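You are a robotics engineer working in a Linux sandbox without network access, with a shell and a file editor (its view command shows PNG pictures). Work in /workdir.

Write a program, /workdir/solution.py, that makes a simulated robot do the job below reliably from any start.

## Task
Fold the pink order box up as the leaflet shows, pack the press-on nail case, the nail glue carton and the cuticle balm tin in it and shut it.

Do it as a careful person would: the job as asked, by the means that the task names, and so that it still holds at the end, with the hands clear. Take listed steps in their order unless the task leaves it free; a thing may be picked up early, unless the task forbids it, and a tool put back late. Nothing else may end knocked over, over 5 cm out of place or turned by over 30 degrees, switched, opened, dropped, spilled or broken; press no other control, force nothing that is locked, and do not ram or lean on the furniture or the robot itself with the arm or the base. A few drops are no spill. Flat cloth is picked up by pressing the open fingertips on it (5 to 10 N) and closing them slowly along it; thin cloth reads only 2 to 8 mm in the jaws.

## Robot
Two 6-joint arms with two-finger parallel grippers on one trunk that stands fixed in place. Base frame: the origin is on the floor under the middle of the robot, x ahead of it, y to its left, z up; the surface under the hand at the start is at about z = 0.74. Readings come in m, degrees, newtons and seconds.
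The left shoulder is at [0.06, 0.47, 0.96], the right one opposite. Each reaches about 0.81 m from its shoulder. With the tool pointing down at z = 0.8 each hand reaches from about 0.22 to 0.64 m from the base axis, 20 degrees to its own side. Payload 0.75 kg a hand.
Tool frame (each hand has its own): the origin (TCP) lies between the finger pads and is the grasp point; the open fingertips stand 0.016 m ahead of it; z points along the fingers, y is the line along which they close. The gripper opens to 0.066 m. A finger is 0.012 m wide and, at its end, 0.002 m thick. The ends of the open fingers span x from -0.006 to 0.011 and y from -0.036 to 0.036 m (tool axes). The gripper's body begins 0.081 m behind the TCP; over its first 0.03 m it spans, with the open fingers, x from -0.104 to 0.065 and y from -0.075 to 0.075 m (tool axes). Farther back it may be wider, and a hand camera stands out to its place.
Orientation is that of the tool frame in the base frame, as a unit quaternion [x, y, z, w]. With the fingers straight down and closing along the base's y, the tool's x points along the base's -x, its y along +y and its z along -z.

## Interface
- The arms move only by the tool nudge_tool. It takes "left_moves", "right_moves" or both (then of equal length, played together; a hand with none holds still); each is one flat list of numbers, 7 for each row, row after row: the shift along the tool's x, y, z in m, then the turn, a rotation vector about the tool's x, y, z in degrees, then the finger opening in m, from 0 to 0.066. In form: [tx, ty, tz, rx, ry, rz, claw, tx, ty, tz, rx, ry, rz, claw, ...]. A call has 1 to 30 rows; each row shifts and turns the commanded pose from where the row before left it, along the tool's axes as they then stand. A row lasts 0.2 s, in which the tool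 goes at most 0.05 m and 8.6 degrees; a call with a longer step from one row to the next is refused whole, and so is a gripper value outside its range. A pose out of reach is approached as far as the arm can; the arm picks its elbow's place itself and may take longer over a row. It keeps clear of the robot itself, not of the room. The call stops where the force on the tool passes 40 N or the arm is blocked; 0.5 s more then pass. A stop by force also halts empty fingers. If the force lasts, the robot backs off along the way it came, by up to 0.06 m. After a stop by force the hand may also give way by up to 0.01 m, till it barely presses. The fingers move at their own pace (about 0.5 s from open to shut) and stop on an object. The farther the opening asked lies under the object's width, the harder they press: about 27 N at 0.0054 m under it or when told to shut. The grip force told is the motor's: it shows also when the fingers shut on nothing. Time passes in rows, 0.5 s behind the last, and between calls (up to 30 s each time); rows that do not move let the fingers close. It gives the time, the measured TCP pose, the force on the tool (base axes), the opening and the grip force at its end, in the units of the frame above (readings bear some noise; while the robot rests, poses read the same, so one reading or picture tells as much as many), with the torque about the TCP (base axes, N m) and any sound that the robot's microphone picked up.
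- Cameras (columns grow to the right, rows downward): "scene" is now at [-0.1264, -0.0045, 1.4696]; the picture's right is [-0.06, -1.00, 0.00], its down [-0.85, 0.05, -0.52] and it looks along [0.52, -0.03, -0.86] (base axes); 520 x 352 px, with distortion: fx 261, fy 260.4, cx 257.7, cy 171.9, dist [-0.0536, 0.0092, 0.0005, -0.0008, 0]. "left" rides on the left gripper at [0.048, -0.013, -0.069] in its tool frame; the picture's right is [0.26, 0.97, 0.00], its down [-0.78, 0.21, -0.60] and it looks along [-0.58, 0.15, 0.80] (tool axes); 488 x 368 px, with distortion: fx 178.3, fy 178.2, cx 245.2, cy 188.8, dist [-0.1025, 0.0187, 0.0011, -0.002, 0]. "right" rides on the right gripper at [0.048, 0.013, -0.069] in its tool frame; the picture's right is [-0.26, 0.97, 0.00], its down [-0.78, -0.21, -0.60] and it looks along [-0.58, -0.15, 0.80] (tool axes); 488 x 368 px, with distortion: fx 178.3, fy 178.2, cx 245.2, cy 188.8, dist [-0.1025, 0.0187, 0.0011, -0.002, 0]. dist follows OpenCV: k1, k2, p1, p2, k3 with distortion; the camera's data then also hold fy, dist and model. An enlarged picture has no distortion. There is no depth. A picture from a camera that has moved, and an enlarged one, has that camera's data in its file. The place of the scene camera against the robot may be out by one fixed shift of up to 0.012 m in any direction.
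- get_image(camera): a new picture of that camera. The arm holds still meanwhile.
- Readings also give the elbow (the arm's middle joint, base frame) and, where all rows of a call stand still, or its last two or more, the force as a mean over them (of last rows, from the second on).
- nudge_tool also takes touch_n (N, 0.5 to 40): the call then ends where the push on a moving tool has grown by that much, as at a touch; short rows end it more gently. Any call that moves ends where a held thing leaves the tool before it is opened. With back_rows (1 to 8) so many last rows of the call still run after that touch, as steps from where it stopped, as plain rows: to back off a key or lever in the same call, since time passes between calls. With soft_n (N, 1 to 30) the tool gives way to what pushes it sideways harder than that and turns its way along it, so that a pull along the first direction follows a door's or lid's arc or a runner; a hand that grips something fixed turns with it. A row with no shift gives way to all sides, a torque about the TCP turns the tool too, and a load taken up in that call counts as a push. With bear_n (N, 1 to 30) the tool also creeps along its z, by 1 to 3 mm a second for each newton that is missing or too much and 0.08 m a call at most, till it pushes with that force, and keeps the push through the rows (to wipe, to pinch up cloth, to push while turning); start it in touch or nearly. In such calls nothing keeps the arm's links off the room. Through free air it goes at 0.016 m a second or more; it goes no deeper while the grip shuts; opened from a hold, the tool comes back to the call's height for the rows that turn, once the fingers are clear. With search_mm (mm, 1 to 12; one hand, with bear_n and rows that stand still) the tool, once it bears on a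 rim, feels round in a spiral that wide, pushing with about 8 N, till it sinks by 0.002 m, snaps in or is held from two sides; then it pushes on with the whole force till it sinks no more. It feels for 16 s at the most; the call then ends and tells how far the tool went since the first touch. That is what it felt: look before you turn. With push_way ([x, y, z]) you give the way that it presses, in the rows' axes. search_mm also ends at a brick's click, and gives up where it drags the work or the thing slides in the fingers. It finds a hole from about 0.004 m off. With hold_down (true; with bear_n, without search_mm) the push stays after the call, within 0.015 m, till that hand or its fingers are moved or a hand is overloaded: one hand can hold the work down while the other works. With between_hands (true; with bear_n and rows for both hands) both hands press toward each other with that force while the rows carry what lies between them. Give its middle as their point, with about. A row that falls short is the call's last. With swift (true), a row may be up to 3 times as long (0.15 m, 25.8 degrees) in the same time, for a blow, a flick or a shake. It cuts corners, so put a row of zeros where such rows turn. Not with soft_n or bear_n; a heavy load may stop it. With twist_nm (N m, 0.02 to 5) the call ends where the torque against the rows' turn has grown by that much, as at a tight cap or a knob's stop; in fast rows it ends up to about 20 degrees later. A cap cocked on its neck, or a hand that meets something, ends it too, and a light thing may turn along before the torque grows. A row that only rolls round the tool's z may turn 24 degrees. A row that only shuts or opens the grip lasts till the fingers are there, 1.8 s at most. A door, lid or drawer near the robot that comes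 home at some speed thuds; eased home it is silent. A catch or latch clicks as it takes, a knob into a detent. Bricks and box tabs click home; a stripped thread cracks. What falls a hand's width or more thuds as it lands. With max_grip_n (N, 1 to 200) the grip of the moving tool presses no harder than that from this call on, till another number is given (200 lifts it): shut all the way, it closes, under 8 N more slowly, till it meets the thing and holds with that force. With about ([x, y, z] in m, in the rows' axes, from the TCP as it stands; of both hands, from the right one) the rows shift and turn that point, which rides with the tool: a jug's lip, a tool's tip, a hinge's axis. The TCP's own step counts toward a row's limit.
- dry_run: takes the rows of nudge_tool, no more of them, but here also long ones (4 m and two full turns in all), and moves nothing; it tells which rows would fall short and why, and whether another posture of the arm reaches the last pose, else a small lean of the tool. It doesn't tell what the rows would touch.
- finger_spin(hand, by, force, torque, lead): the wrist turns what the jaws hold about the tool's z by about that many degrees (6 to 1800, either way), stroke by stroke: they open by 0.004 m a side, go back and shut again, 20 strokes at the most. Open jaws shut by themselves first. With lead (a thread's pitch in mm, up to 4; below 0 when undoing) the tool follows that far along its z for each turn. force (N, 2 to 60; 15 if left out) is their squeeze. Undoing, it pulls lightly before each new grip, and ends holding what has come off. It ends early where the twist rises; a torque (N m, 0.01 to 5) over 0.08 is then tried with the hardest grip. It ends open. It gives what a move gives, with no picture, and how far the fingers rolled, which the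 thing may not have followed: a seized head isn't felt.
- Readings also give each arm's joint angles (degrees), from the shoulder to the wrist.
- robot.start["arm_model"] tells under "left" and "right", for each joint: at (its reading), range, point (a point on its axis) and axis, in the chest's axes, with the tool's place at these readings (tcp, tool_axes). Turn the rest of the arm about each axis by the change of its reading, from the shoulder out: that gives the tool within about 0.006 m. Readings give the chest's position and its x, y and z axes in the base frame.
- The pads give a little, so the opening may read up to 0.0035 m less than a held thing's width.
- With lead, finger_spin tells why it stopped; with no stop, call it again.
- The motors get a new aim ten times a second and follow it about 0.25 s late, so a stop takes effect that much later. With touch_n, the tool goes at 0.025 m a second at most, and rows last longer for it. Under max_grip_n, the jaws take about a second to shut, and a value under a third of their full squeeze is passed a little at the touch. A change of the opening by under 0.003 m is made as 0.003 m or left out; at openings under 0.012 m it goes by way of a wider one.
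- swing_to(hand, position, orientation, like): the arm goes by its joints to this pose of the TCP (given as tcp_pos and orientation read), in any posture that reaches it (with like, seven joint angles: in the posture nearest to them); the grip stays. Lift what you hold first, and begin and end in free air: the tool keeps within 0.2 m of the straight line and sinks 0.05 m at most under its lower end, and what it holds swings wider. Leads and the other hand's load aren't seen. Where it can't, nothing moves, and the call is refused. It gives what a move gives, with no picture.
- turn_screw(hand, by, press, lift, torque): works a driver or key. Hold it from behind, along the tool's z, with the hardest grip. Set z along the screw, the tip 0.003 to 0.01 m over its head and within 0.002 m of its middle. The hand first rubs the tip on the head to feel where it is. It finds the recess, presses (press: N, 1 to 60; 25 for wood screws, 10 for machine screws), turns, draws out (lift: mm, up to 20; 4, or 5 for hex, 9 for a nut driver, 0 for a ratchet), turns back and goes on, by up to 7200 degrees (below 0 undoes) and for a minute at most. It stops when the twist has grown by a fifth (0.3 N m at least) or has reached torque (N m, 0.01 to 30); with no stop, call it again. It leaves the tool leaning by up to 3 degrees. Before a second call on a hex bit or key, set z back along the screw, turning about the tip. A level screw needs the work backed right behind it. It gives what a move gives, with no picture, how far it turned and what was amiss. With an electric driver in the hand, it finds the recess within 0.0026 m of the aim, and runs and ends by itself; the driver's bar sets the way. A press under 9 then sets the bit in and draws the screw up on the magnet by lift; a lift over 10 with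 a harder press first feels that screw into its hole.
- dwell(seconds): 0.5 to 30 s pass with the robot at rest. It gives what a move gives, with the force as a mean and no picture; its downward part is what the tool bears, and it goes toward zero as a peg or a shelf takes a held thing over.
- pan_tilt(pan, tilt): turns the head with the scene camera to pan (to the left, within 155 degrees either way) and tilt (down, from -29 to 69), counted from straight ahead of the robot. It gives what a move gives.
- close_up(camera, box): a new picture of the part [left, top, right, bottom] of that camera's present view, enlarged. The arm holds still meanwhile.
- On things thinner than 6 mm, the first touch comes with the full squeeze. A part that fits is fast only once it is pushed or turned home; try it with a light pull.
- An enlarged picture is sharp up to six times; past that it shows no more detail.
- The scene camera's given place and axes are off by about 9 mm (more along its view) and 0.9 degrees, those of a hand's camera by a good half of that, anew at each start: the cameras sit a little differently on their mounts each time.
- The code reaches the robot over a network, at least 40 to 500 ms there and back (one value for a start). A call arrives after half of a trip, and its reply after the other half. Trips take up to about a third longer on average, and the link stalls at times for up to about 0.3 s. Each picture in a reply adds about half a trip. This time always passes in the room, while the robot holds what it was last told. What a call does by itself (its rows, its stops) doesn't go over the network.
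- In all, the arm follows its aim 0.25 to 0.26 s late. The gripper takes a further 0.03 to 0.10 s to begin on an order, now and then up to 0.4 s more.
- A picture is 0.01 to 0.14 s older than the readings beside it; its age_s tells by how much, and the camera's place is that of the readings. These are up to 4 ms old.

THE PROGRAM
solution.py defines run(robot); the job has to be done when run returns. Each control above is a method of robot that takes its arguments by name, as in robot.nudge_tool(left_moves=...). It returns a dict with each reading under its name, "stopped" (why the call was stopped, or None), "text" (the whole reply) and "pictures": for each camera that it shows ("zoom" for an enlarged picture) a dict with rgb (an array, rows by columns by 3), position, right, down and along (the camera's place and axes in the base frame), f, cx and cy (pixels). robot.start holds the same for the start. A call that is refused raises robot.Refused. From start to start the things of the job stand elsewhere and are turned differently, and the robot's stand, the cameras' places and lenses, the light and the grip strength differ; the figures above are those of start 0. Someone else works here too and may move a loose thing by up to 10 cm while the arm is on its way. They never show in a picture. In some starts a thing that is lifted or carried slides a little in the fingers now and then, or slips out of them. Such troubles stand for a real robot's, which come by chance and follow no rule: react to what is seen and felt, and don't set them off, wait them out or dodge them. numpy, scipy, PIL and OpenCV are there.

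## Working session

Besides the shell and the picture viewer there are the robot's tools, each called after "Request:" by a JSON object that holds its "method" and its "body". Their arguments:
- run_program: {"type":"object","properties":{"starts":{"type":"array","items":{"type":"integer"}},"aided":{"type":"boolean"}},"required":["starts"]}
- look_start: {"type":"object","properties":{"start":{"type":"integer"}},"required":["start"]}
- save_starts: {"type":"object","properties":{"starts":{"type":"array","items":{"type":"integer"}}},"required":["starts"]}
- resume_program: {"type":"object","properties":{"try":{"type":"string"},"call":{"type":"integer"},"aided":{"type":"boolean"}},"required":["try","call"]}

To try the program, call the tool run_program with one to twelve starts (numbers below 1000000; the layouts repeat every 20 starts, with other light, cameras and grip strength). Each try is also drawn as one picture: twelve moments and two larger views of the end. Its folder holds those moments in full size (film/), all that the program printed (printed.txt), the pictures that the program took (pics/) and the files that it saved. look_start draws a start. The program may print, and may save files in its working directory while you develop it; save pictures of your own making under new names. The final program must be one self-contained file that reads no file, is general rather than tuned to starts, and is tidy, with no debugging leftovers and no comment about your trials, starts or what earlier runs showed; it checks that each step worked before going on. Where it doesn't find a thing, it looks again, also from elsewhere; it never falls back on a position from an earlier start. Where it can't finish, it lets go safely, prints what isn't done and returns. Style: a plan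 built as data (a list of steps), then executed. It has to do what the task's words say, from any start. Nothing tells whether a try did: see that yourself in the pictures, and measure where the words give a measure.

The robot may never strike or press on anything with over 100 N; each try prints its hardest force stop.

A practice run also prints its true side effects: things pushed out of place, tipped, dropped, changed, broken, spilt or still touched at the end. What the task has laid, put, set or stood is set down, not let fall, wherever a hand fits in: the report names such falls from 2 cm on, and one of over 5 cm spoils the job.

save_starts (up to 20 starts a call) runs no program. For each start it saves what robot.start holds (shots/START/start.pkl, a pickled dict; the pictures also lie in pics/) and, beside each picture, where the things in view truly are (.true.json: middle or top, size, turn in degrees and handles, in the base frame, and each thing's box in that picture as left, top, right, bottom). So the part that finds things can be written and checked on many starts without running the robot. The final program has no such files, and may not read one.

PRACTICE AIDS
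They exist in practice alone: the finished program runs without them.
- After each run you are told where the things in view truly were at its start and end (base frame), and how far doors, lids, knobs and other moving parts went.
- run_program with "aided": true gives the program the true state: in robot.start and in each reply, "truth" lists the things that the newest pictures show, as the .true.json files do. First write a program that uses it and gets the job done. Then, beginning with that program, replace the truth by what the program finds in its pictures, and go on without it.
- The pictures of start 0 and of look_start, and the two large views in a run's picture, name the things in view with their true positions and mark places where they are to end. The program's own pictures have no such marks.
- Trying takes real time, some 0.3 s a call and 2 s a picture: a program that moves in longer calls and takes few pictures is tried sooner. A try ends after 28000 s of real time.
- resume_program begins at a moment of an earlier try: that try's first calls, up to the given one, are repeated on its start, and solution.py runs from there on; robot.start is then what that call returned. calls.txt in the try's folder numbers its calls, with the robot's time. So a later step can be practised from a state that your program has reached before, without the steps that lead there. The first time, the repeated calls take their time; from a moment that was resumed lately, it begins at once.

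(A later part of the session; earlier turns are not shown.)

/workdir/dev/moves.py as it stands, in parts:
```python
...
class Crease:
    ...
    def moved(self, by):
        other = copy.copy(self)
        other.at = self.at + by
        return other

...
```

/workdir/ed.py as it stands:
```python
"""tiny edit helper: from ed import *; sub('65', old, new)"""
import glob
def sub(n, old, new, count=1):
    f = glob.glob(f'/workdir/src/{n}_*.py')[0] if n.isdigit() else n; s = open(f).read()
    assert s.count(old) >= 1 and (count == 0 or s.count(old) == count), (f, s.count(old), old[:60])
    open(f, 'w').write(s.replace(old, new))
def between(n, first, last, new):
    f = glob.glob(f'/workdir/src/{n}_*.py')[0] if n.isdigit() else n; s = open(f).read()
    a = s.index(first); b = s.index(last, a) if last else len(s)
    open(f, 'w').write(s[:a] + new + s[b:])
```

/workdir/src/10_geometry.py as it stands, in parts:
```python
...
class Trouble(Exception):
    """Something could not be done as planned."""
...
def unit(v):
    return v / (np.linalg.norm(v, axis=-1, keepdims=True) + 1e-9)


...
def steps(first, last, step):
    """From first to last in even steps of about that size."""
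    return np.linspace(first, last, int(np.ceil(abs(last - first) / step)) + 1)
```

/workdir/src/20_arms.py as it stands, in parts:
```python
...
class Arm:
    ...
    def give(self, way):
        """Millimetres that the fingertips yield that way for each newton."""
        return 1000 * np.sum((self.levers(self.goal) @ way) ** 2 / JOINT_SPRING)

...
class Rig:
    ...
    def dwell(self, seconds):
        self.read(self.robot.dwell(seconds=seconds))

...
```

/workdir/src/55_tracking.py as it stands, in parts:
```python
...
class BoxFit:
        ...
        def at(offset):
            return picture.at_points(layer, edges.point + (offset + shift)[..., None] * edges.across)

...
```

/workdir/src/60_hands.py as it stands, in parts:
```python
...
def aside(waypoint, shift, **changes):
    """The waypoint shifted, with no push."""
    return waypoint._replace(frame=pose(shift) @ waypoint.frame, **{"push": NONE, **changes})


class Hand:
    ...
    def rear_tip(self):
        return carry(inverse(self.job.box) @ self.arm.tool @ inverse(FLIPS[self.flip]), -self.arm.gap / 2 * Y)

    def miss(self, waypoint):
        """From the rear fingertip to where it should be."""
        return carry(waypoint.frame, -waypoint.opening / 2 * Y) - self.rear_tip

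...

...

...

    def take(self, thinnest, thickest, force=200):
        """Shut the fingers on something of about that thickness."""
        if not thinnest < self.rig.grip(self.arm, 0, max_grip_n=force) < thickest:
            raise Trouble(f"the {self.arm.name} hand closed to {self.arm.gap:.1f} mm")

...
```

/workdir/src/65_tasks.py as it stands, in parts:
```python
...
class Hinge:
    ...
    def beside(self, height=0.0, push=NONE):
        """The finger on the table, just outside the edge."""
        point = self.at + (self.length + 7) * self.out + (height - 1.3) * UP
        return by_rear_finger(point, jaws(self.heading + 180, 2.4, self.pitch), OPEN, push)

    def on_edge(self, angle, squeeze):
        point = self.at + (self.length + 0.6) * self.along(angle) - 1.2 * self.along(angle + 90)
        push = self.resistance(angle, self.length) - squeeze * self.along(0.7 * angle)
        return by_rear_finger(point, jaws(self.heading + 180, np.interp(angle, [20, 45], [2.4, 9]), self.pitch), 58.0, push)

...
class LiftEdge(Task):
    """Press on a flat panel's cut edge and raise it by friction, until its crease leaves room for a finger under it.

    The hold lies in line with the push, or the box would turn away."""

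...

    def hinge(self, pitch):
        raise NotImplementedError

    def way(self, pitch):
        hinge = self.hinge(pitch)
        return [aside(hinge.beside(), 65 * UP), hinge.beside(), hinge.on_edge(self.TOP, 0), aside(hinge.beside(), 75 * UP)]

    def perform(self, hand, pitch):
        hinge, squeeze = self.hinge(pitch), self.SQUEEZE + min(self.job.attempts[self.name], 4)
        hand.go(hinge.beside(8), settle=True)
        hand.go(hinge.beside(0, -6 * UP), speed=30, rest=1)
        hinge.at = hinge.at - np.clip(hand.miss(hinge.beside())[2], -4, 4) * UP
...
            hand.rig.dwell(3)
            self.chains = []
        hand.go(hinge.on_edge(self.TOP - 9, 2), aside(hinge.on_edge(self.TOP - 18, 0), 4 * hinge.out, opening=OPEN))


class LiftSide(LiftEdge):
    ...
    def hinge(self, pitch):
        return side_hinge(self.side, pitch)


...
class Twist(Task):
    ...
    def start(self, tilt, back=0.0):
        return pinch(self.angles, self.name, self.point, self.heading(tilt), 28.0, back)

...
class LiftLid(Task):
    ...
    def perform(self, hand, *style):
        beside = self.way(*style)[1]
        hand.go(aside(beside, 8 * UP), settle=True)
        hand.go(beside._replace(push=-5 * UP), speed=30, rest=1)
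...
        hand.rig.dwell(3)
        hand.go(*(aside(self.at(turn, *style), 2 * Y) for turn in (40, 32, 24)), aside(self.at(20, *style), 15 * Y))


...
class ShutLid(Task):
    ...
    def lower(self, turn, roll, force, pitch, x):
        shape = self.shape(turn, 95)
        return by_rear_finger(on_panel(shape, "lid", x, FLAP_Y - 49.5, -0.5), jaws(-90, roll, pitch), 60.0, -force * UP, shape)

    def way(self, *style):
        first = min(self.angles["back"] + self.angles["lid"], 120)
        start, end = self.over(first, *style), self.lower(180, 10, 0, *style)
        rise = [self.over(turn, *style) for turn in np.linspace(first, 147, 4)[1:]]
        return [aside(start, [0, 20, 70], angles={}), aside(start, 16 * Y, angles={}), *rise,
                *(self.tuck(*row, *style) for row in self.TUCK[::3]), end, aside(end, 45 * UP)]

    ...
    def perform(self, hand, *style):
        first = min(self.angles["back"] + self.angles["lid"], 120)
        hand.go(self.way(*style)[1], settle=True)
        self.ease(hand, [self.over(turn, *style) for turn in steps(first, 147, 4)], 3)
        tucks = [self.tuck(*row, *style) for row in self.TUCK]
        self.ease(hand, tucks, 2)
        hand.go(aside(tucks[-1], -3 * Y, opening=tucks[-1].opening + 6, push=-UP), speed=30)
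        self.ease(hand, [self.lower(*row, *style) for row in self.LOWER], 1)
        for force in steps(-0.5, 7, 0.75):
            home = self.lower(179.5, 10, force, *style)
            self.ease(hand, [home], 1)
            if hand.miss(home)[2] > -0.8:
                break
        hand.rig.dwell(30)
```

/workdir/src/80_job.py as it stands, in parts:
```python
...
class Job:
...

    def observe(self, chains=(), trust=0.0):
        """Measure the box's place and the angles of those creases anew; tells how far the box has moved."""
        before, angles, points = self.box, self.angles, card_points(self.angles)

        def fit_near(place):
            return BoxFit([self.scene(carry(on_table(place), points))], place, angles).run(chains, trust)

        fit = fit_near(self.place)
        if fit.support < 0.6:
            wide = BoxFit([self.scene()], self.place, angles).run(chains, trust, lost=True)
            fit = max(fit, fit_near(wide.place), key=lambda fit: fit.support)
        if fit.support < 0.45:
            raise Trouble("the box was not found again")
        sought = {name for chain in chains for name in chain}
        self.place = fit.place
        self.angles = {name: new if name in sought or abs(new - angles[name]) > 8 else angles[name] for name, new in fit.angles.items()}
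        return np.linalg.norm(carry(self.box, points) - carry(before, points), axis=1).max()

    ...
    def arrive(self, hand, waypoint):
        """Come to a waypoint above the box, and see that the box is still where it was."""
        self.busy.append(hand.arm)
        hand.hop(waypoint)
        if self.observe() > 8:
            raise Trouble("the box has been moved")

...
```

Request:
{"method": "resume_program", "body": {"try": "092_start39", "call": 162, "aided": true}}

```text
start 39: the program ran to its end; ended at 489 s after 53 calls; force stops 0; side effects: none; picture: runs/093_start39/film.png
truly, at the start (base frame, m): pink order box middle [0.359, 0.096, 0.741], turned -107.0 degrees; press-on nail case middle [0.453, 0.31, 0.756], turned -89.0 degrees; pink order box inside top [0.361, 0.095, 0.743], turned -107.0 degrees; nail glue carton middle [0.373, 0.308, 0.756], turned -89.0 degrees; cuticle balm tin middle [0.298, 0.307, 0.756], turned -89.0 degrees; pink order box right front ear middle [0.241, 0.021, 0.741], turned to -0.0 degrees (shut 90.0, open 0.0); pink order box right side middle [0.329, -0.005, 0.741], turned to -0.0 degrees (shut 90.0, open 0.0); pink order box front wall middle [0.272, 0.122, 0.741], turned to -0.0 degrees (shut 90.0, open 0.0); pink order box wall top middle [0.247, 0.129, 0.741], turned to -0.0 degrees (shut 90.0, open 0.0); pink order box inner wall middle [0.221, 0.137, 0.741], turned to 0.0 degrees (shut 90.0, open 0.0); pink order box right back ear middle [0.415, -0.03, 0.741], turned to 0.0 degrees (shut 90.0, open 0.0); pink order box back wall middle [0.446, 0.07, 0.741], turned to -0.0 degrees (shut 90.0, open 0.0); pink order box left front ear middle [0.3, 0.223, 0.741], turned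 to -0.0 degrees (shut 90.0, open 0.0); pink order box left side middle [0.389, 0.197, 0.741], turned to -0.0 degrees (shut 90.0, open 0.0); pink order box right lid wing middle [0.503, -0.045, 0.741], turned to 0.0 degrees (shut 90.0, open 0.0); pink order box left back ear middle [0.475, 0.171, 0.741], turned to 0.0 degrees (shut 90.0, open 0.0)
truly, at the end (base frame, m): pink order box middle [0.366, 0.096, 0.742], turned -106.0 degrees; press-on nail case middle [0.453, 0.31, 0.756], turned -89.0 degrees; pink order box inside top [0.368, 0.096, 0.743], turned -106.0 degrees; nail glue carton middle [0.373, 0.309, 0.756], turned -89.0 degrees; cuticle balm tin middle [0.298, 0.307, 0.756], turned -89.0 degrees; order board middle [0.373, 0.309, 0.744], turned -89.0 degrees; pink order box left front ear middle [0.307, 0.212, 0.765], turned to -25.7 degrees (shut 90.0, open 0.0); pink order box left side middle [0.389, 0.174, 0.765], turned to 90.3 degrees (shut 90.0, open 0.0); pink order box inner wall middle [0.228, 0.137, 0.742], turned to -0.0 degrees (shut 90.0, open 0.0); pink order box wall top middle [0.254, 0.129, 0.742], turned to -0.0 degrees (shut 90.0, open 0.0); pink order box left back ear middle [0.476, 0.16, 0.765], turned to -25.7 degrees (shut 90.0, open 0.0); pink order box front wall middle [0.28, 0.122, 0.742], turned to 0.0 degrees (shut 90.0, open 0.0); towel middle [0.533, 0.594, 0.762], its own corners [[0.626, 0.651, 0.744], [0.539, 0.6, 0.743], [0.374, 0.561, 0.763], [0.589, 0.666, 0.758]], 30% lying open
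truly, parts that move: pink order box right front ear turns from 90 (shut) to 0 (open) degrees: -0 at the start, -0 to -0 on the way, 0 at the end; pink order box right side turns from 90 (shut) to 0 (open) degrees: -0 at the start, -0 to 13.9 on the way, 0.9 at the end; pink order box front wall turns from 90 (shut) to 0 (open) degrees: -0 at the start, -0 to -0 on the way, 0 at the end; pink order box wall top turns from 90 (shut) to 0 (open) degrees: -0 at the start, -0 to -0 on the way, -0 at the end; pink order box inner wall turns from 90 (shut) to 0 (open) degrees: 0 at the start, 0 to 0 on the way, -0 at the end; pink order box right back ear turns from 90 (shut) to 0 (open) degrees: 0 at the start, 0 to 0 on the way, 0 at the end; pink order box back wall turns from 90 (shut) to 0 (open) degrees: -0 at the start, -0 to -0 on the way, 0 at the end; pink order box left front ear turns from 90 (shut) to 0 (open) degrees: -0 at the start, -47.9 to -0 on the way, -25.7 at the end
@162 t0 right side's edge: R(0,)1 m18 hold [-10.   0.   3.] lean 32 cpu 0
173 miss [0.1 0.1 0.7] p [0. 0. 0.] tip [134.9  -0.1   7.5] gap 65.9 G 0.0 side 0.0 box [ 0.7 -0.7 -0. ]
175 miss [-1.1  0.1 -0.4] p [-0. -0. -6.] tip [136.1  -0.1   0.7] gap 64.6 G 0.1 side 0.0 box [ 0.7 -0.6 -0.1]
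177 miss [0.4 1.6 0.1] p [-6.  0. -2.] tip [128.2  -1.6   0.7] gap 59.8 G 6.0 side 0.2 box [ 0.7 -0.5 -0.1]
179 miss [0.4 1.5 0.1] p [-6.  0.  0.] tip [128.2  -1.5   0.7] gap 59.8 G 6.0 side 0.2 box [ 0.7 -0.4 -0. ]
181 miss [0.3 1.4 3.4] p [-6.  0.  0.] tip [128.3  -1.4   0.7] gap 59.5 G 4.8 side 0.5 box [ 0.6 -0.4 -0. ]
183 miss [-0.3  1.5  7.9] p [-6.3  0.   1.7] tip [128.3  -1.5   1.9] gap 59.2 G 3.6 side 2.0 box [ 0.6 -0.4 -0. ]
185 miss [-0.1  1.5  5.8] p [-6.6  0.   5. ] tip [128.1  -1.5   4. ] gap 59.8 G 5.0 side 4.6 box [ 0.6 -0.4 -0. ]
187 miss [0.  1.1 3.7] p [-6.9  0.   7.4] tip [127.9  -1.1   6.1] gap 60.2 G 7.1 side 7.3 box [ 0.5 -0.1  0. ]
189 miss [-0.4  0.7  6.2] p [-8.2  0.   8.6] tip [127.1  -0.7   9.1] gap 60.5 G 7.5 side 10.8 box [0.6 0.1 0. ]
191 miss [-0.5  0.7  5.5] p [-8.3  0.   8.7] tip [127.2  -0.7   9.8] gap 60.8 G 8.1 side 11.9 box [0.4 0.2 0.1]
193 miss [0.1 0.2 4.8] p [-8.3  0.   8.7] tip [126.6  -0.2  10.5] gap 60.8 G 8.9 side 12.9 box [0.1 0.4 0.2]
195 miss [ 0.5 -0.   3.9] p [-8.3  0.   8.7] tip [126.3   0.   11.4] gap 60.8 G 8.8 side 13.9 box [-0.1  0.5  0.2]
197 miss [-1.9 -0.3 12.2] p [-9.4  0.   8.1] tip [126.7   0.3   8.5] gap 60.5 G 8.3 side 9.4 box [-0.2  0.8  0.3]
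199 miss [-1.8 -0.4 12.5] p [-9.4  0.   8.1] tip [126.6   0.4   8.2] gap 60.2 G 7.3 side 9.7 box [-0.2  0.8  0.3]
201 miss [-1.7 -0.6 12. ] p [-9.4  0.   8.1] tip [126.5   0.6   8.6] gap 60.2 G 7.0 side 10.2 box [-0.3  1.   0.3]
203 miss [-1.7 -0.6 11.6] p [-9.4  0.   8.1] tip [126.5   0.6   9.1] gap 60.2 G 7.5 side 10.8 box [-0.3  1.1  0.3]
205 miss [-4.6 -0.7 22.7] p [-10.5   0.    7.3] tip [126.9   0.7   3.1] gap 60.2 G 7.7 side 3.4 box [-0.4  1.1  0.3]
Trouble with the right side's edge: the right finger slipped or stuck.
  see 215 [0.84] mv 4 rs 0
STOPPED debug stop step 0 call 215
```

```bash
cd /workdir && python3 - <<'E'
from ed import *
sub('60','''    def take(self, thinnest''','''    def lift(self, at, top, step, squeeze):
        """Raise an edge by friction along the waypoints at(angle, squeeze); tells whether it is still on the finger.

        The aim stays just ahead of the fingertip, and the force on the jaws shows how hard the edge is really pressed."""
        angles = steps(0, top, 1)
        heights = [self.miss(at(angle, 0))[2] + self.rear_tip[2] for angle in angles]
        angle, press, extra, touch = 0.0, squeeze, 0.0, at(0, squeeze)
        self.go(touch._replace(push=touch.push - 2 * UP), speed=30, rest=3)
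        self.go(touch, speed=30, rest=1)
        for _ in range(8 + int(2 * top / step)):
            press = np.clip(press + 0.4 * (squeeze - 2 * self.arm.squeeze), 0, squeeze + 3)
            ahead = at(min(angle + min(step, step / 2 + angle), top), press)
            way = unit(self.miss(ahead) - self.miss(at(angle, press)))
            self.go(ahead._replace(push=ahead.push + extra * way), speed=30)
            extra = np.clip(extra + 0.6 * (self.miss(ahead) @ way) / self.arm.give(self.job.box[:3, :3] @ way), -4, 14)
            angle = np.interp(self.rear_tip[2], heights, angles)
            if angle > top - 2:
                return self.arm.squeeze > 1.2
        raise Trouble(f"the {self.arm.name} finger stuck")

    def take(self, thinnest''')
between('65','        touch = hinge.on_edge(0, squeeze)','            hand.rig.dwell(3)','''        if hand.lift(hinge.on_edge, self.TOP, 330 / hinge.length, squeeze):
''')
sub('65','hold_force, TOP, SQUEEZE = 17.0, 45, 6.0','hold_force, TOP, SQUEEZE = 17.0, 45, 8.0')
sub('65','38, 4.5','38, 6.0')
between('65','        grasp = (*style, 4.0 + self','        hand.rig.dwell(3)\n        hand.go(*(aside(self.at(turn, *style), 2 * Y)','''        drop = np.clip(hand.miss(beside)[2], -4, 4)
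        hand.lift(lambda turn, squeeze: self.at(turn, *style, squeeze, drop), 44, 4, 4.5 + self.job.attempts[self.name])
''')
E
cat > solution.py <<'E'
def run(robot):
    for c in ('scene',): robot.get_image(camera=c)
    robot.close_up(camera='scene', box=[200,110,440,272])
    for a in ('left','right'): print(a, robot.start[a+'_tcp_pos'], robot.start[a+'_orientation'], robot.start[a+'_joint angles'])
E
grep -n "HAND\b\|HAND =\|BLOCKS\|def hand_gap" -A3 src/45_room.py | head -60
```

```text
3:BODY_BLOCKS = np.array([((-30, 26), (-75, 75), (-100, -76)), ((-28, 26), (-28, 28), (-225, -100)),
4-                        ((-114, -60), (-22, 22), (-138, -95)), ((-60, -28), (-14, 14), (-135, -112)),
5-                        ((26, 66), (-24, 24), (-90, -68))], float)
6:FINGER_BLOCKS = np.array([((-2, 10), (0, 4), (6, 15.5)), ((-6, 13), (0, 9), (-4, 6)), ((-12, 16), (0, 14), (-15, -4)),
7-                          ((-20, 18), (0, 21), (-45, -15)), ((-25, 22), (0, 26), (-81, -45))], float)
8-FIELD_CORNER, FIELD_CELL = np.array([-168.0, -150.0, -264.0], np.float32), 3.0
9-
--
24:BODY_FIELD, FINGER_FIELD = _distance_field(BODY_BLOCKS), _distance_field(FINGER_BLOCKS)
25:BODY_POINTS = _block_points(BODY_BLOCKS, 60)
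26:FINGER_POINTS = np.vstack([grid(block[0], block[1, 1:], block[2, 1:]) for block in FINGER_BLOCKS])
27-BODY_CORNERS = np.vstack([grid([-30, 26], [-75, 75], [-76]), grid([-114], [-22, 22], [-138, -95]), grid([66], [-24, 24], [-68])])
28-
29-
--
36:def hand_gap(tools, points, opening=None):
37-    """For each tool pose, the gripper's distance from the nearest of the points; without an opening, its body's."""
38-    def nearest(field, local):
39-        cell = np.clip((local - FIELD_CORNER) / FIELD_CELL + 0.5, 0, len(field) - 1).astype(np.int16)
```

Request:
{"method": "resume_program", "body": {"try": "092_start21", "call": 79}}

```text
start 21: the program ran to its end; ended at 173 s after 2 calls; force stops 0; side effects: none; picture: runs/094_start21/film.png
truly, at the start (base frame, m): pink order box middle [0.309, -0.133, 0.741], turned -152.0 degrees; press-on nail case middle [0.516, 0.0, 0.756], turned -134.0 degrees; pink order box inside top [0.31, -0.135, 0.743], turned -152.0 degrees; nail glue carton middle [0.459, 0.056, 0.756], turned -134.0 degrees; cuticle balm tin middle [0.405, 0.108, 0.756], turned -134.0 degrees; pink order box back wall middle [0.351, -0.213, 0.741], turned to -0.0 degrees (shut 90.0, open 0.0); pink order box left back ear middle [0.444, -0.163, 0.741], turned to 0.0 degrees (shut 90.0, open 0.0); pink order box lid middle [0.392, -0.288, 0.741], turned to -0.0 degrees (shut 90.0, open 0.0); pink order box left side middle [0.401, -0.084, 0.741], turned to -0.0 degrees (shut 90.0, open 0.0); pink order box left lid wing middle [0.476, -0.246, 0.741], turned to 0.0 degrees (shut 90.0, open 0.0); pink order box right back ear middle [0.259, -0.262, 0.741], turned to 0.0 degrees (shut 90.0, open 0.0); pink order box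 right side middle [0.216, -0.183, 0.741], turned to -0.0 degrees (shut 90.0, open 0.0); pink order box right lid wing middle [0.31, -0.335, 0.741], turned to 0.0 degrees (shut 90.0, open 0.0); pink order box front wall middle [0.266, -0.054, 0.741], turned to -0.0 degrees (shut 90.0, open 0.0); pink order box lid flap middle [0.43, -0.359, 0.741], turned to 0.0 degrees (shut 90.0, open 0.0); pink order box left front ear middle [0.357, -0.002, 0.741], turned to -0.0 degrees (shut 90.0, open 0.0)
truly, at the end (base frame, m): pink order box middle [0.309, -0.133, 0.742], turned -152.0 degrees; press-on nail case middle [0.516, 0.0, 0.756], turned -134.0 degrees; pink order box inside top [0.31, -0.134, 0.743], turned -152.0 degrees; nail glue carton middle [0.459, 0.056, 0.756], turned -134.0 degrees; cuticle balm tin middle [0.405, 0.108, 0.756], turned -134.0 degrees; pink order box right side middle [0.217, -0.183, 0.742], turned to 0.0 degrees (shut 90.0, open 0.0); pink order box left side middle [0.402, -0.083, 0.742], turned to 0.0 degrees (shut 90.0, open 0.0); pink order box left back ear middle [0.444, -0.162, 0.742], turned to 0.0 degrees (shut 90.0, open 0.0); pink order box right back ear middle [0.26, -0.262, 0.742], turned to 0.0 degrees (shut 90.0, open 0.0); pink order box right front ear middle [0.173, -0.102, 0.742], turned to 0.0 degrees (shut 90.0, open 0.0); pink order box front wall middle [0.266, -0.054, 0.742], turned to 0.0 degrees (shut 90.0, open 0.0); pink order box back wall middle [0.352, -0.212, 0.742], turned to -0.0 degrees (shut 90.0, open 0.0); pink order box left front ear middle [0.358, -0.002, 0.742], turned to 0.1 degrees (shut 90.0, open 0.0); pink order box wall top middle [0.254, -0.03, 0.742], turned to -0.0 degrees (shut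 90.0, open 0.0); pink order box inner wall middle [0.241, -0.007, 0.742], turned to -0.0 degrees (shut 90.0, open 0.0); pink order box left lid wing middle [0.477, -0.245, 0.742], turned to -0.0 degrees (shut 90.0, open 0.0)
truly, parts that move: pink order box back wall turns from 90 (shut) to 0 (open) degrees: -0 at the start, -0 to -0 on the way, -0 at the end; pink order box left back ear turns from 90 (shut) to 0 (open) degrees: 0 at the start, 0 to 0 on the way, 0 at the end; pink order box lid turns from 90 (shut) to 0 (open) degrees: -0 at the start, -0 to -0 on the way, -0 at the end; pink order box left side turns from 90 (shut) to 0 (open) degrees: -0 at the start, -0 to 7.5 on the way, 0 at the end; pink order box left lid wing turns from 90 (shut) to 0 (open) degrees: 0 at the start, 0 to 0 on the way, -0 at the end; pink order box right back ear turns from 90 (shut) to 0 (open) degrees: 0 at the start, 0 to 0 on the way, 0 at the end; pink order box right side turns from 90 (shut) to 0 (open) degrees: -0 at the start, -0 to -0 on the way, 0 at the end; pink order box right lid wing turns from 90 (shut) to 0 (open) degrees: 0 at the start, 0 to 0 on the way, 0 at the end
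left [0.3799, -0.0994, 0.7786] [0.507, 0.832, -0.142, 0.177] [59.2, 58.4, 0.0, 52.8, 7.0, 43.3, -7.6]
right [0.2571, -0.162, 0.7601] [0.99, -0.064, -0.051, -0.114] [50.7, 24.6, 0.0, 123.4, 27.7, 27.3, -146.2]
```

```bash
cd /workdir && ls runs/094_start21/pics runs/094_start21/film; python3 - <<'E'
from PIL import Image
import glob
fs=sorted(glob.glob('/workdir/runs/094_start21/pics/*.png'))
z=[f for f in fs if 'zoom' in f][-1]; im=Image.open(z); print(im.size); im.resize((840,int(840*im.size[1]/im.size[0]))).save('/workdir/v/a.png')
E
cat t.py; sed -n 1,50p src/45_room.py
```

```text
runs/094_start21/film:
00_0s.png
01_12s.png
02_31s.png
03_46s.png
04_61s.png
05_80s.png
06_90s.png
07_103s.png
08_121s.png
09_142s.png
10_165s.png
11_173s.png

runs/094_start21/pics:
100_scene.json
100_scene.png
101_zoom.json
101_zoom.png
(520, 353)
from ld import *
import zlib
def ck(run,n): return pickle.loads(zlib.decompress(open(glob.glob(f'runs/{run}_start*/ck_{n}.pkl')[0],'rb').read()))
if __name__=='__main__':
    s=ck('081',676); p=picfile('runs/081_start5/pics/738_zoom.png'); p.camera=nudged(p.given,s['scene_fix'])
    A=dict(s['angles']); A['left wing']=90; ims=[]
    for chains in ([LID_CHAIN,{'left wing':(-20,125)}],[LID_CHAIN,{'left wing':(78,102)}]):
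        fit=BoxFit([p],s['place'],A).run(chains); print(fit.place,fit.angles['left wing'],fit.angles['lid'],fit.support,fit.score(fit.state[None],edges_of(PANELS),1.))
        ims.append(overlay(p,fit,2)[0:560,200:900])
    k=3+CREASES.index('left wing'); S=np.repeat(fit.state[None],16,0); S[:,k]=np.arange(45,125,5)
    print(fit.score(S,edges_of(['left wing']),1.)); print(fit.edges(p,S,edges_of(['left wing'])).usable.sum(1))
    sheet(ims,2)
# ---------------------------------------------------------------- room for the hands and the box

BODY_BLOCKS = np.array([((-30, 26), (-75, 75), (-100, -76)), ((-28, 26), (-28, 28), (-225, -100)),
                        ((-114, -60), (-22, 22), (-138, -95)), ((-60, -28), (-14, 14), (-135, -112)),
                        ((26, 66), (-24, 24), (-90, -68))], float)
FINGER_BLOCKS = np.array([((-2, 10), (0, 4), (6, 15.5)), ((-6, 13), (0, 9), (-4, 6)), ((-12, 16), (0, 14), (-15, -4)),
                          ((-20, 18), (0, 21), (-45, -15)), ((-25, 22), (0, 26), (-81, -45))], float)
FIELD_CORNER, FIELD_CELL = np.array([-168.0, -150.0, -264.0], np.float32), 3.0


def _distance_field(blocks):
    cells = (grid(*3 * [np.arange(110)]) * FIELD_CELL + FIELD_CORNER).astype(np.float32)
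    field = np.full(len(cells), 60.0, np.float32)
    for block in blocks:
        d = np.abs(cells - block.mean(1)) - np.ptp(block, axis=1) / 2
        field = np.minimum(field, np.linalg.norm(np.maximum(d, 0), axis=1) + np.minimum(d.max(1), 0))
    return field.reshape(110, 110, 110)


def _block_points(blocks, step):
    return np.vstack([grid(*(steps(low, high, step) for low, high in block)) for block in blocks])


BODY_FIELD, FINGER_FIELD = _distance_field(BODY_BLOCKS), _distance_field(FINGER_BLOCKS)
BODY_POINTS = _block_points(BODY_BLOCKS, 60)
FINGER_POINTS = np.vstack([grid(block[0], block[1, 1:], block[2, 1:]) for block in FINGER_BLOCKS])
BODY_CORNERS = np.vstack([grid([-30, 26], [-75, 75], [-76]), grid([-114], [-22, 22], [-138, -95]), grid([66], [-24, 24], [-68])])


def hand_points(opening):
    """Points all over the gripper, in its own axes."""
    finger = FINGER_POINTS + opening / 2 * Y
    return np.vstack([BODY_POINTS, finger, finger * [1, -1, 1]])


def hand_gap(tools, points, opening=None):
    """For each tool pose, the gripper's distance from the nearest of the points; without an opening, its body's."""
    def nearest(field, local):
        cell = np.clip((local - FIELD_CORNER) / FIELD_CELL + 0.5, 0, len(field) - 1).astype(np.int16)
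        return field[cell[..., 0], cell[..., 1], cell[..., 2]].min(-1, initial=60)

    local = carry(inverse(tools).astype(np.float32), points)
    gap = nearest(BODY_FIELD, local)
    if opening is None:
        return gap
    local[..., 1] = np.abs(local[..., 1]) - opening / 2
    return np.minimum(gap, nearest(FINGER_FIELD, local))


def plate_gap(points):
```

View /workdir/v/a.png

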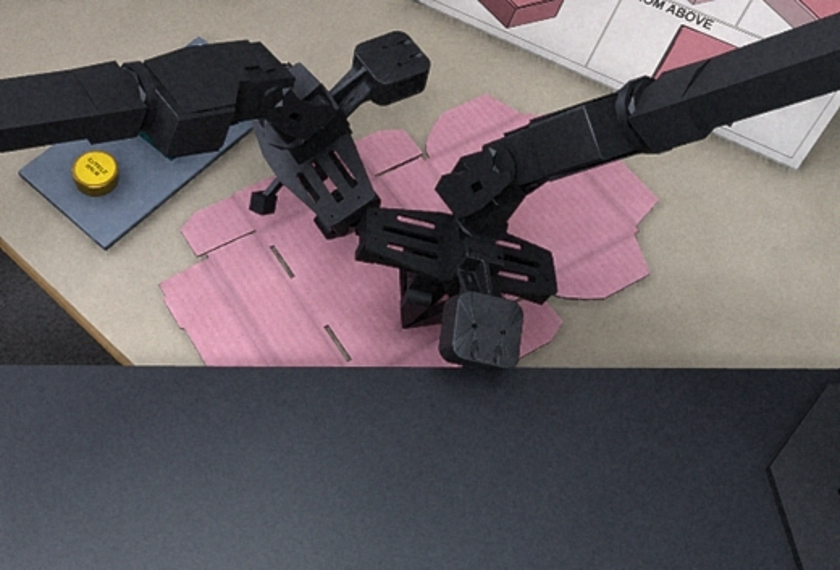

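```bash
cd /workdir && python3 - <<'E'
from ed import *
between('60','        angle, press, extra, touch = 0.0','    def take(self, thinnest','''        angle, press, extra, touch = 0.0, squeeze, 0.0, at(0, squeeze)
        self.go(touch._replace(push=touch.push - 2 * UP), speed=30, rest=3)
        for count in range(10 + int(2 * top / step)):
            felt = 2 * self.arm.squeeze
            if angle > top - 2 or (felt < 0.7 and count > 1):
                return felt > 2
            press = np.clip(press + 0.5 * (squeeze - felt), 0, squeeze + 4)
            ahead = at(min(angle + step * np.interp(count, [1, 3], [0, 1]), top), press)
            way = unit(self.miss(at(angle + step, 0)) - self.miss(at(angle, 0)))
            self.go(ahead._replace(push=ahead.push + extra * way), speed=30)
            extra = np.clip(extra + 0.6 * (self.miss(ahead) @ way) / self.arm.give(self.job.box[:3, :3] @ way), -4, 14)
            angle = np.interp(self.rear_tip[2], heights, angles)
        raise Trouble(f"the {self.arm.name} finger stuck")

''')
sub('65','''        return [aside(hinge.beside(), 65 * UP), hinge.beside(), hinge.on_edge(self.TOP, 0), aside(hinge.beside(), 75 * UP)]''',
'''        slipped = aside(hinge.on_edge(self.TOP, 0), -16 * hinge.out)
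        return [aside(hinge.beside(), 65 * UP), hinge.beside(), slipped, aside(hinge.beside(), 75 * UP)]''')
sub('65','''            self.chains = []
        hand.go(hinge.on_edge(self.TOP - 9, 2), aside(hinge.on_edge(self.TOP - 18, 0), 4 * hinge.out, opening=OPEN))''','''            hand.go(hinge.on_edge(self.TOP - 9, 2))
            self.chains = []
        hand.go(aside(hinge.on_edge(self.TOP - 18, 0), 4 * hinge.out, opening=OPEN))''')
sub('65','np.linspace(first, 147, 4)[1:]]','np.linspace(first, 147, 8)[1:]]')
sub('65','self.lower(179.5, 10, force, *style)','self.lower(178.5, 10, force, *style)')
sub('80','''        if self.observe() > 8:
            raise Trouble("the box has been moved")''','''        if self.observe(hidden=True) > 8:
            raise Trouble("the box has been moved")''')
sub('80','''    def observe(self, chains=(), trust=0.0):
        """Measure the box's place and the angles of those creases anew; tells how far the box has moved."""''','''    def observe(self, chains=(), trust=0.0, hidden=False):
        """Measure the box's place and the angles of those creases anew; tells how far the box has moved.

        If the arms may be hiding the box, not seeing it changes nothing."""''')
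sub('80','''        if fit.support < 0.45:
            raise Trouble("the box was not found again")''','''        if fit.support < 0.45:
            if hidden:
                return 0.0
            raise Trouble("the box was not found again")''')
E
cat src/55_tracking.py; sed -n 50,106p src/45_room.py
```

```text
# ---------------------------------------------------------------- following the box as it is folded

Edges = namedtuple("Edges", "point across half band backed usable")


def edges_of(names):
    return np.flatnonzero(np.isin(EDGE_PANEL, [list(PANELS).index(name) for name in names]))


class BoxFit:
    """Fits the box's place and crease angles to pictures, by the edges where its pink ends.

    A state is (x, y, yaw) followed by the angles of CREASES. Cut edges show as bands that are not pink."""

    def __init__(self, pictures, place, angles):
        self.pictures, self.layers = pictures, {}
        self.state = np.r_[place, [angles[name] for name in CREASES]]
        self.spread, self.support = np.full(len(self.state), np.inf), 0.0

    @property
    def place(self):
        return self.state[:3].copy()

    @property
    def angles(self):
        return dict(zip(CREASES, self.state[3:].tolist()))

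    def pinkness(self, picture, scale):
        if (picture, scale) not in self.layers:
            zoom = picture.pixels_per_mm(on_table(self.place)[:3, 3])
            pink = np.maximum(cv2.GaussianBlur(picture.magenta, (0, 0), 0.5 * scale * zoom), -25)
            level = cv2.GaussianBlur(cv2.dilate(pink, np.ones((int(12 * zoom) | 1,) * 2)), (0, 0), 4 * zoom)
            self.layers[picture, scale] = pink / np.maximum(level, 40)
        return self.layers[picture, scale]

    @staticmethod
    def poses(states):
        poses = panel_poses(dict(zip(CREASES, states.T[3:])))
        frame = on_table(states[:, :3])
        return np.stack([frame @ T for T in poses.values()], 1)

    @staticmethod
    def placed(poses, which, vectors, shift=1):
        own = poses[:, EDGE_PANEL[which]]
        return np.einsum("hnij,nj->hni", own[..., :3, :3], vectors[which]) + shift * own[..., :3, 3]

    def edges(self, picture, states, which):
        """How the chosen edge points would look in each of the states."""
        eye, poses = picture.camera[:3, 3], self.poses(states)
        point, out = self.placed(poses, which, EDGE_POINT), self.placed(poses, which, EDGE_OUT, 0)
        normal, ray = poses[..., :3, 2][:, EDGE_PANEL[which]], unit(point - eye)
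        across = unit(np.cross(np.cross(normal, out), ray))
        across *= np.where(dot(across, out) < 0, -1, 1)[..., None]
        half = CARD / 2 * np.abs(dot(normal, across))
        band = EDGE_CUT[which] & (dot(out, ray) < 0)
        back, number = inverse(poses).astype(np.float32), np.arange(len(PANELS))[:, None]
        start = carry(back, [eye])

        def crossings(offset):
            """How far behind the edge a ray that passes it by that much meets each of the other panels."""
            way = carry(back, (point + offset[..., None] * across)[:, None]) - start
            t = (CARD / 2 - start[..., 2]) / np.where(np.abs(way[..., 2]) < 1e-3, 1e-3, way[..., 2])
            hit = (panel_at(start + t[..., None] * way) == number) & (number != EDGE_PANEL[which]) & (t > 0)
            return np.where(hit, (t - 1) * np.linalg.norm(point - eye, axis=-1)[:, None], np.inf).min(1)

        outside, inside = crossings(half + 2.5), crossings(-half - 2.5)
        backed = outside < np.inf
        usable = (outside > 6) & (inside > -1) & (~backed | band & (half > 0.6)) & picture.shows(point)
        return Edges(point, across, half, band, backed, usable)

    def contrast(self, picture, edges, scale, shift=0.0):
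        """How well the picture shows each edge, if it lies that much farther out."""
        layer, gap = self.pinkness(picture, scale), 0.4 + 0.8 * scale

        def at(offset):
            return picture.at_points(layer, edges.point + (offset + shift)[..., None] * edges.across)

        end = np.where(edges.band, -edges.half, edges.half)
        inside, outside = at(end - gap), at(np.where(edges.backed, edges.half, end) + gap)
        ridge = np.minimum(inside, outside) - at(0 * end)
        return np.clip(np.where(edges.backed, (1 + scale) * ridge, inside - outside), -0.2, 1.0) * edges.usable

    def score(self, states, which, scale):
        seen = [(picture, self.edges(picture, states, which)) for picture in self.pictures]
        shifts = np.array([-0.8, 0.8])[:, None, None] * scale
        return sum((self.contrast(picture, edges, scale, shifts).max(0) - 0.3 * edges.usable).sum(1) for picture, edges in seen)

    def merit(self, state, scale=1.0):
        """The score of all edges, where those that are seen on top of each other count only once."""
        total = 0.0
        for picture in self.pictures:
            edges = self.edges(picture, state[None], edges_of(PANELS))
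            gains = self.contrast(picture, edges, scale, np.array([-0.8, 0.8])[:, None, None] * scale).max(0)[edges.usable] - 0.3
            seen = picture.project(edges.point[edges.usable])[0] / picture.pixels_per_mm(on_table(state[:3])[:3, 3])
            total += np.sum(gains / np.maximum(1 - np.linalg.norm(seen[:, None] - seen, axis=-1) / 6, 0).sum(1))
        return total

    def search(self, changes, which, scale):
        """Take the best of the changes to the state, as told first by the chosen edges and then by all."""
        states = self.state + changes
        rough = [self.score(part, which[::1 + len(which) // 160], scale) for part in np.array_split(states, 1 + len(states) // 200)]
        self.state = max(states[np.argsort(np.concatenate(rough))[-60:]], key=lambda state: self.merit(state, scale))

    def search_place(self, reach, turn, step, which):
        shifts = grid(steps(-reach, reach, step), steps(-reach, reach, step), steps(-turn, turn, 0.45 * step))
        self.search(np.pad(shifts, ((0, 0), (0, len(CREASES)))), which, max(1.0, 0.6 * step))

    def search_angles(self, ranges, step):
        """Try the angles of a chain of creases over their ranges, all combined."""
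        columns = [3 + CREASES.index(name) for name in ranges]
        values = grid(*(steps(low, high, step) for low, high in ranges.values()))
        changes = np.zeros((len(values), len(self.state)))
        changes[:, columns] = values - self.state[columns]
        self.search(changes, edges_of(carried_by(next(iter(ranges)))), max(1.0, 0.5 * step))

    def refine(self, expected, doubt, every, reaches):
        """Least squares on the offsets of the nearest edges, with the expected state as a prior."""
        for reach in reaches:
            points = self.placed(self.poses(self.state + np.vstack([0 * doubt, 0.1 * np.eye(len(doubt))])), every, EDGE_POINT)
            slopes, offsets, usable = [], [], 0
            for picture in self.pictures:
                edges = self.edges(picture, self.state[None], every)
                score = self.contrast(picture, edges, 1.0, np.arange(-reach - 0.5, reach + 0.6, 0.5)[:, None]).T
                offset, height = best_peak(score)
                found = height > 0.25
                slopes.append(dot(points[1:] - points[0], edges.across).T[found] / 0.1)
                offsets.append(0.5 * offset[found])
                usable += edges.usable.sum()
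            J, r, change = np.vstack(slopes), np.concatenate(offsets), np.zeros(len(doubt))
            for _ in range(4):
                weight = 1 / (1 + ((r - J @ change) / (0.4 * reach)) ** 2)
                known = J.T @ (J * weight[:, None]) + np.diag(doubt ** -2.0)
                change = np.linalg.solve(known, J.T @ (r * weight) + (expected - self.state) / doubt ** 2)
            self.state = self.state + change
        self.spread, self.support = np.sqrt(np.diag(inverse(known))), np.sum(weight > 0.4) / max(usable, 60)

    def run(self, chains=(), trust=0.0, lost=False):
        """chains: for each chain of creases that may have changed, {crease: (lowest, highest angle)}.

        The angles are sought both near the expected ones and over their whole ranges; the better fit is kept,
        with the trust counting for the first."""
        doubt = np.r_[100, 100, 50, np.full(len(CREASES), 1.5)]
        still = edges_of(set(PANELS) - {name for chain in chains for name in carried_by(next(iter(chain)))})
        if lost:
            self.search_place(140, 45, 14, still)
        self.search_place(20, 9, 5, still)
        self.refine(self.state, doubt, still, (5, 3))
        expected, angles, fits = self.state, self.angles, []
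        doubt[[3 + CREASES.index(name) for chain in chains for name in chain]] = 20.0
        for span in (12, 360) if chains else (0,):
            self.state = expected
            for chain in chains:
                ranges = {name: np.clip(angles[name] + np.array([-span, span]), *limits) for name, limits in chain.items()}
                cells = np.prod([np.ptp(limits) for limits in ranges.values()])
                self.search_angles(ranges, max(2.0, (cells / 700) ** (1 / len(chain))))
            self.refine(expected, doubt, edges_of(PANELS), (4, 3, 2, 1.5))
            fits.append((self.merit(self.state) + trust * (span < 360), self.state, self.spread, self.support))
        _, self.state, self.spread, self.support = max(fits, key=lambda fit: fit[0])
        return self
def plate_gap(points):
    """Distance of each point from the robot's own plate."""
    return np.maximum(points[..., 0] - PLATE_X, points[..., 2] - PLATE_TOP)


class Ground:
    """A map of what is not bare table. A patch with pink print on it is the leaflet and stands tall; the rest is low."""

    CELL, HIDDEN_X = 5.0, 235.0
    XS, YS = np.arange(0, 900, CELL), np.arange(-800, 800, CELL)

    def __init__(self):
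        self.taken = self.tall = np.zeros((len(self.XS), len(self.YS)), bool)
        self.low_gap = self.tall_gap = np.full(self.tall.shape, 999.0)

    def survey(self, picture, place, angles, low_spots):
        def grown(mask, by):
            return cv2.dilate(mask.astype(np.uint8), cv2.getStructuringElement(cv2.MORPH_ELLIPSE, (2 * by + 1,) * 2)) > 0

        def signed_distance(mask):
            inside, outside = (cv2.distanceTransform(m.astype(np.uint8), cv2.DIST_L2, 5) for m in (mask, ~mask))
            return self.CELL * (np.minimum(outside, 200) - inside)

        view = cv2.blur(picture.top_view(self.XS, self.YS, TABLE_Z), (2, 2)) + 1
        solids = [carry(on_table(place) @ T, [(x, y, CARD) for x, y in PANELS[name].outline]) for name, T in panel_poses(angles).items()]
        box = grown(picture.top_view(self.XS, self.YS, TABLE_Z, picture.cover(solids)) > 0.3, 3)
        grey, tint = view.mean(2), np.log(view[..., ::2] / view[..., 1:2])
        ring = grown(box, 8) & ~box & (grey > 70)
        dark = grey < 0.42 * np.median(grey[ring])
        cells = grid(self.XS, self.YS).reshape(*grey.shape, 1, 2)
        in_view = cells[..., 0, 0] > self.HIDDEN_X
        other = in_view & ~box & ~grown(dark, 2) & (np.linalg.norm(tint - np.median(tint[ring], 0), axis=2) > 0.075)
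        other = ~grown(~grown(~grown(~other, 1), 4), 3)
        apart = np.linalg.norm(cells - np.reshape(low_spots, (-1, 2)), axis=-1).min(-1, initial=999) > 105
        patches = cv2.connectedComponents((other & apart).astype(np.uint8))[1]
        pink = pink_mask(view) & ~grown(box, 4) & (patches > 0)
        printed = (np.bincount(patches[pink], minlength=patches.max() + 1) > 40)[patches]
        self.taken = np.where(box, self.taken, other | dark & in_view)
        self.tall = np.where(box, self.tall, printed & grown(pink & printed, 22))
        self.low_gap, self.tall_gap = signed_distance(self.taken), signed_distance(self.tall)

    def gap(self, points):
        """Distance of each point from the things on the table and from its edge."""
        i = np.clip((points[..., 0] - self.XS[0]) / self.CELL + 0.5, 0, len(self.XS) - 1).astype(np.int16)
        j = np.clip((points[..., 1] - self.YS[0]) / self.CELL + 0.5, 0, len(self.YS) - 1).astype(np.int16)
        height = points[..., 2] - TABLE_Z
        return np.minimum(np.maximum(self.low_gap[i, j], height - 25), self.tall_gap[i, j] + np.maximum(height - 15, 0) / 2.3)

    def hand_room(self, tools):
        """For each tool pose, how far the gripper's body is from the table, the things on it and the plate."""
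        points = carry(tools, BODY_CORNERS)
        return np.minimum(np.minimum(self.gap(points), plate_gap(points)), points[..., 2] - TABLE_Z - 5).min(-1)

    def box_room(self, frames, points):
        """For each of the box's frames, how far those points of it are from other things; flat card fits under the plate."""
        placed = carry(frames, points)
        return np.minimum(self.gap(placed), plate_gap(placed) + np.where(points[:, 2] > 8, -10, 90)).min(-1, initial=99)
```

```bash
cd /workdir && cat src/58_articles.py; grep -n "^92[0-9] \|^93[0-8] " runs/092_start20/calls.txt | tr '\n' ';'
```

```text
# ---------------------------------------------------------------- the articles

ARTICLE_HEIGHT, BOARD_HEIGHT = 17.0, 8.0
Article = namedtuple("Article", "name length width hue least mark depth slot")
Found = namedtuple("Found", "place floor score")

# hue weighs red, green and blue; mark is the outline of what has that hue, depth how far down that reaches.
ARTICLES = [
    Article("press-on nail case", 80, 45, (1, -1, 0), 0.27, grid([-32, 32], [-10, 10]), 0.0, (-30, 2, 90)),
    Article("nail glue carton", 70, 26, (-1, 0.5, 0.5), 0.5, grid([-35, 35], [-13, 13]), ARTICLE_HEIGHT, (34, 20, 0)),
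    Article("cuticle balm tin", 42, 42, (0.3, 0.7, -1), 0.62, [21 * rot_z(a)[:2, 0] for a in range(0, 360, 20)], ARTICLE_HEIGHT, (29, -22, 90))]


def match_article(picture, article, middle, reach, floor, step):
    """The best place for the article within reach of the middle, if it stood that far above the table."""
    top, half = TABLE_Z + floor + ARTICLE_HEIGHT, int(68 / step)
    around = np.arange(-half - int(reach / step), half + int(reach / step) + 1) * step
    view = picture.top_view(middle[0] + around, middle[1] + around, top)
    blurred = cv2.GaussianBlur(view, (0, 0), (1.0 if article.depth else 2.5) / step)
    hue = blurred @ np.array(article.hue, np.float32) / np.maximum(blurred.mean(2), 35)
    votes, eye = np.clip((hue - article.least) / 0.15, -1, 1), picture.camera[:3, 3]
    foot = (eye[:2] - middle[:2]) * article.depth / (eye[2] - top)
    best = Found(None, floor, 0.0)
    for yaw in np.arange(0, 180, 2 * step) if article.length > article.width else [0]:
        corners = np.array(article.mark) @ rot_z(yaw)[:2, :2].T
        outline = np.round((np.vstack([corners, corners + foot])[:, ::-1] / step + half) * 16).astype(np.int32)
        shape = cv2.fillConvexPoly(np.zeros((2 * half + 1,) * 2, np.float32), cv2.convexHull(outline), 1.0, shift=4)
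        rim = cv2.dilate(shape, cv2.getStructuringElement(cv2.MORPH_ELLIPSE, (2 * int(7 / step) + 1,) * 2)) - shape
        score = cv2.matchTemplate(votes, (shape / shape.sum() - rim / rim.sum()) / 2, cv2.TM_CCORR)
        i, j = np.unravel_index(score.argmax(), score.shape)
        if score[i, j] > best.score:
            best = Found(np.array([middle[0] + around[i + half], middle[1] + around[j + half], yaw]), floor, float(score[i, j]))
    return best


def face_article(picture, article, found):
    """The place of an article whose print was found, from the edges of its top."""
    half = np.array([article.length, article.width, 0]) / 2
    out = np.repeat([X, -X, Y, -Y], 9, 0)
    points = out * half + np.cross(UP, out) * half * np.tile(np.linspace(-0.8, 0.8, 9), 4)[:, None]
    points[:, 2] = found.floor + ARTICLE_HEIGHT
    nearby = on_table(found.place) @ on_table(grid(steps(-5, 5, 1), steps(-12, 12, 1), steps(-4, 4, 1)))
    nearby[:, 2, 3] = TABLE_Z
    green = picture.rgb[..., 1].astype(np.float32)
    contrast = picture.at_points(green, carry(nearby, points - 1.5 * out)) - picture.at_points(green, carry(nearby, points + 1.5 * out))
    best = nearby[np.clip(contrast, -30, 60).sum(1).argmax()]
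    return found._replace(place=np.r_[best[:2, 3], heading_of(best[:, 0])])


def stands_on_board(picture, place):
    """The board is bluish and the table is not."""
    ring = carry(on_table(place), [52 * rot_z(a)[:, 0] for a in range(0, 360, 10)])
    red, _, blue = picture.at_points(picture.rgb.astype(np.float32), ring[None])[0].T
    return np.mean(blue > 0.98 * red) > 0.4
920:920 2064.2 s nudge_tool;921:921 2065.2 s nudge_tool;922:922 2066.2 s nudge_tool;923:923 2067.2 s nudge_tool;924:924 2068.6 s nudge_tool;925:925 2069.6 s nudge_tool;926:926 2070.5 s nudge_tool;927:927 2071.5 s nudge_tool;928:928 2072.5 s nudge_tool;929:929 2075.3 s nudge_tool;930:930 2077.6 s nudge_tool;931:931 2078.4 s swing_to;932:932 2079.3 s swing_to;933:933 2080.9 s nudge_tool;934:934 2082.7 s nudge_tool;935:935 2089.3 s nudge_tool;936:936 2090.2 s swing_to;937:937 2090.2 s close_up;938:938 2090.9 s close_up;
```

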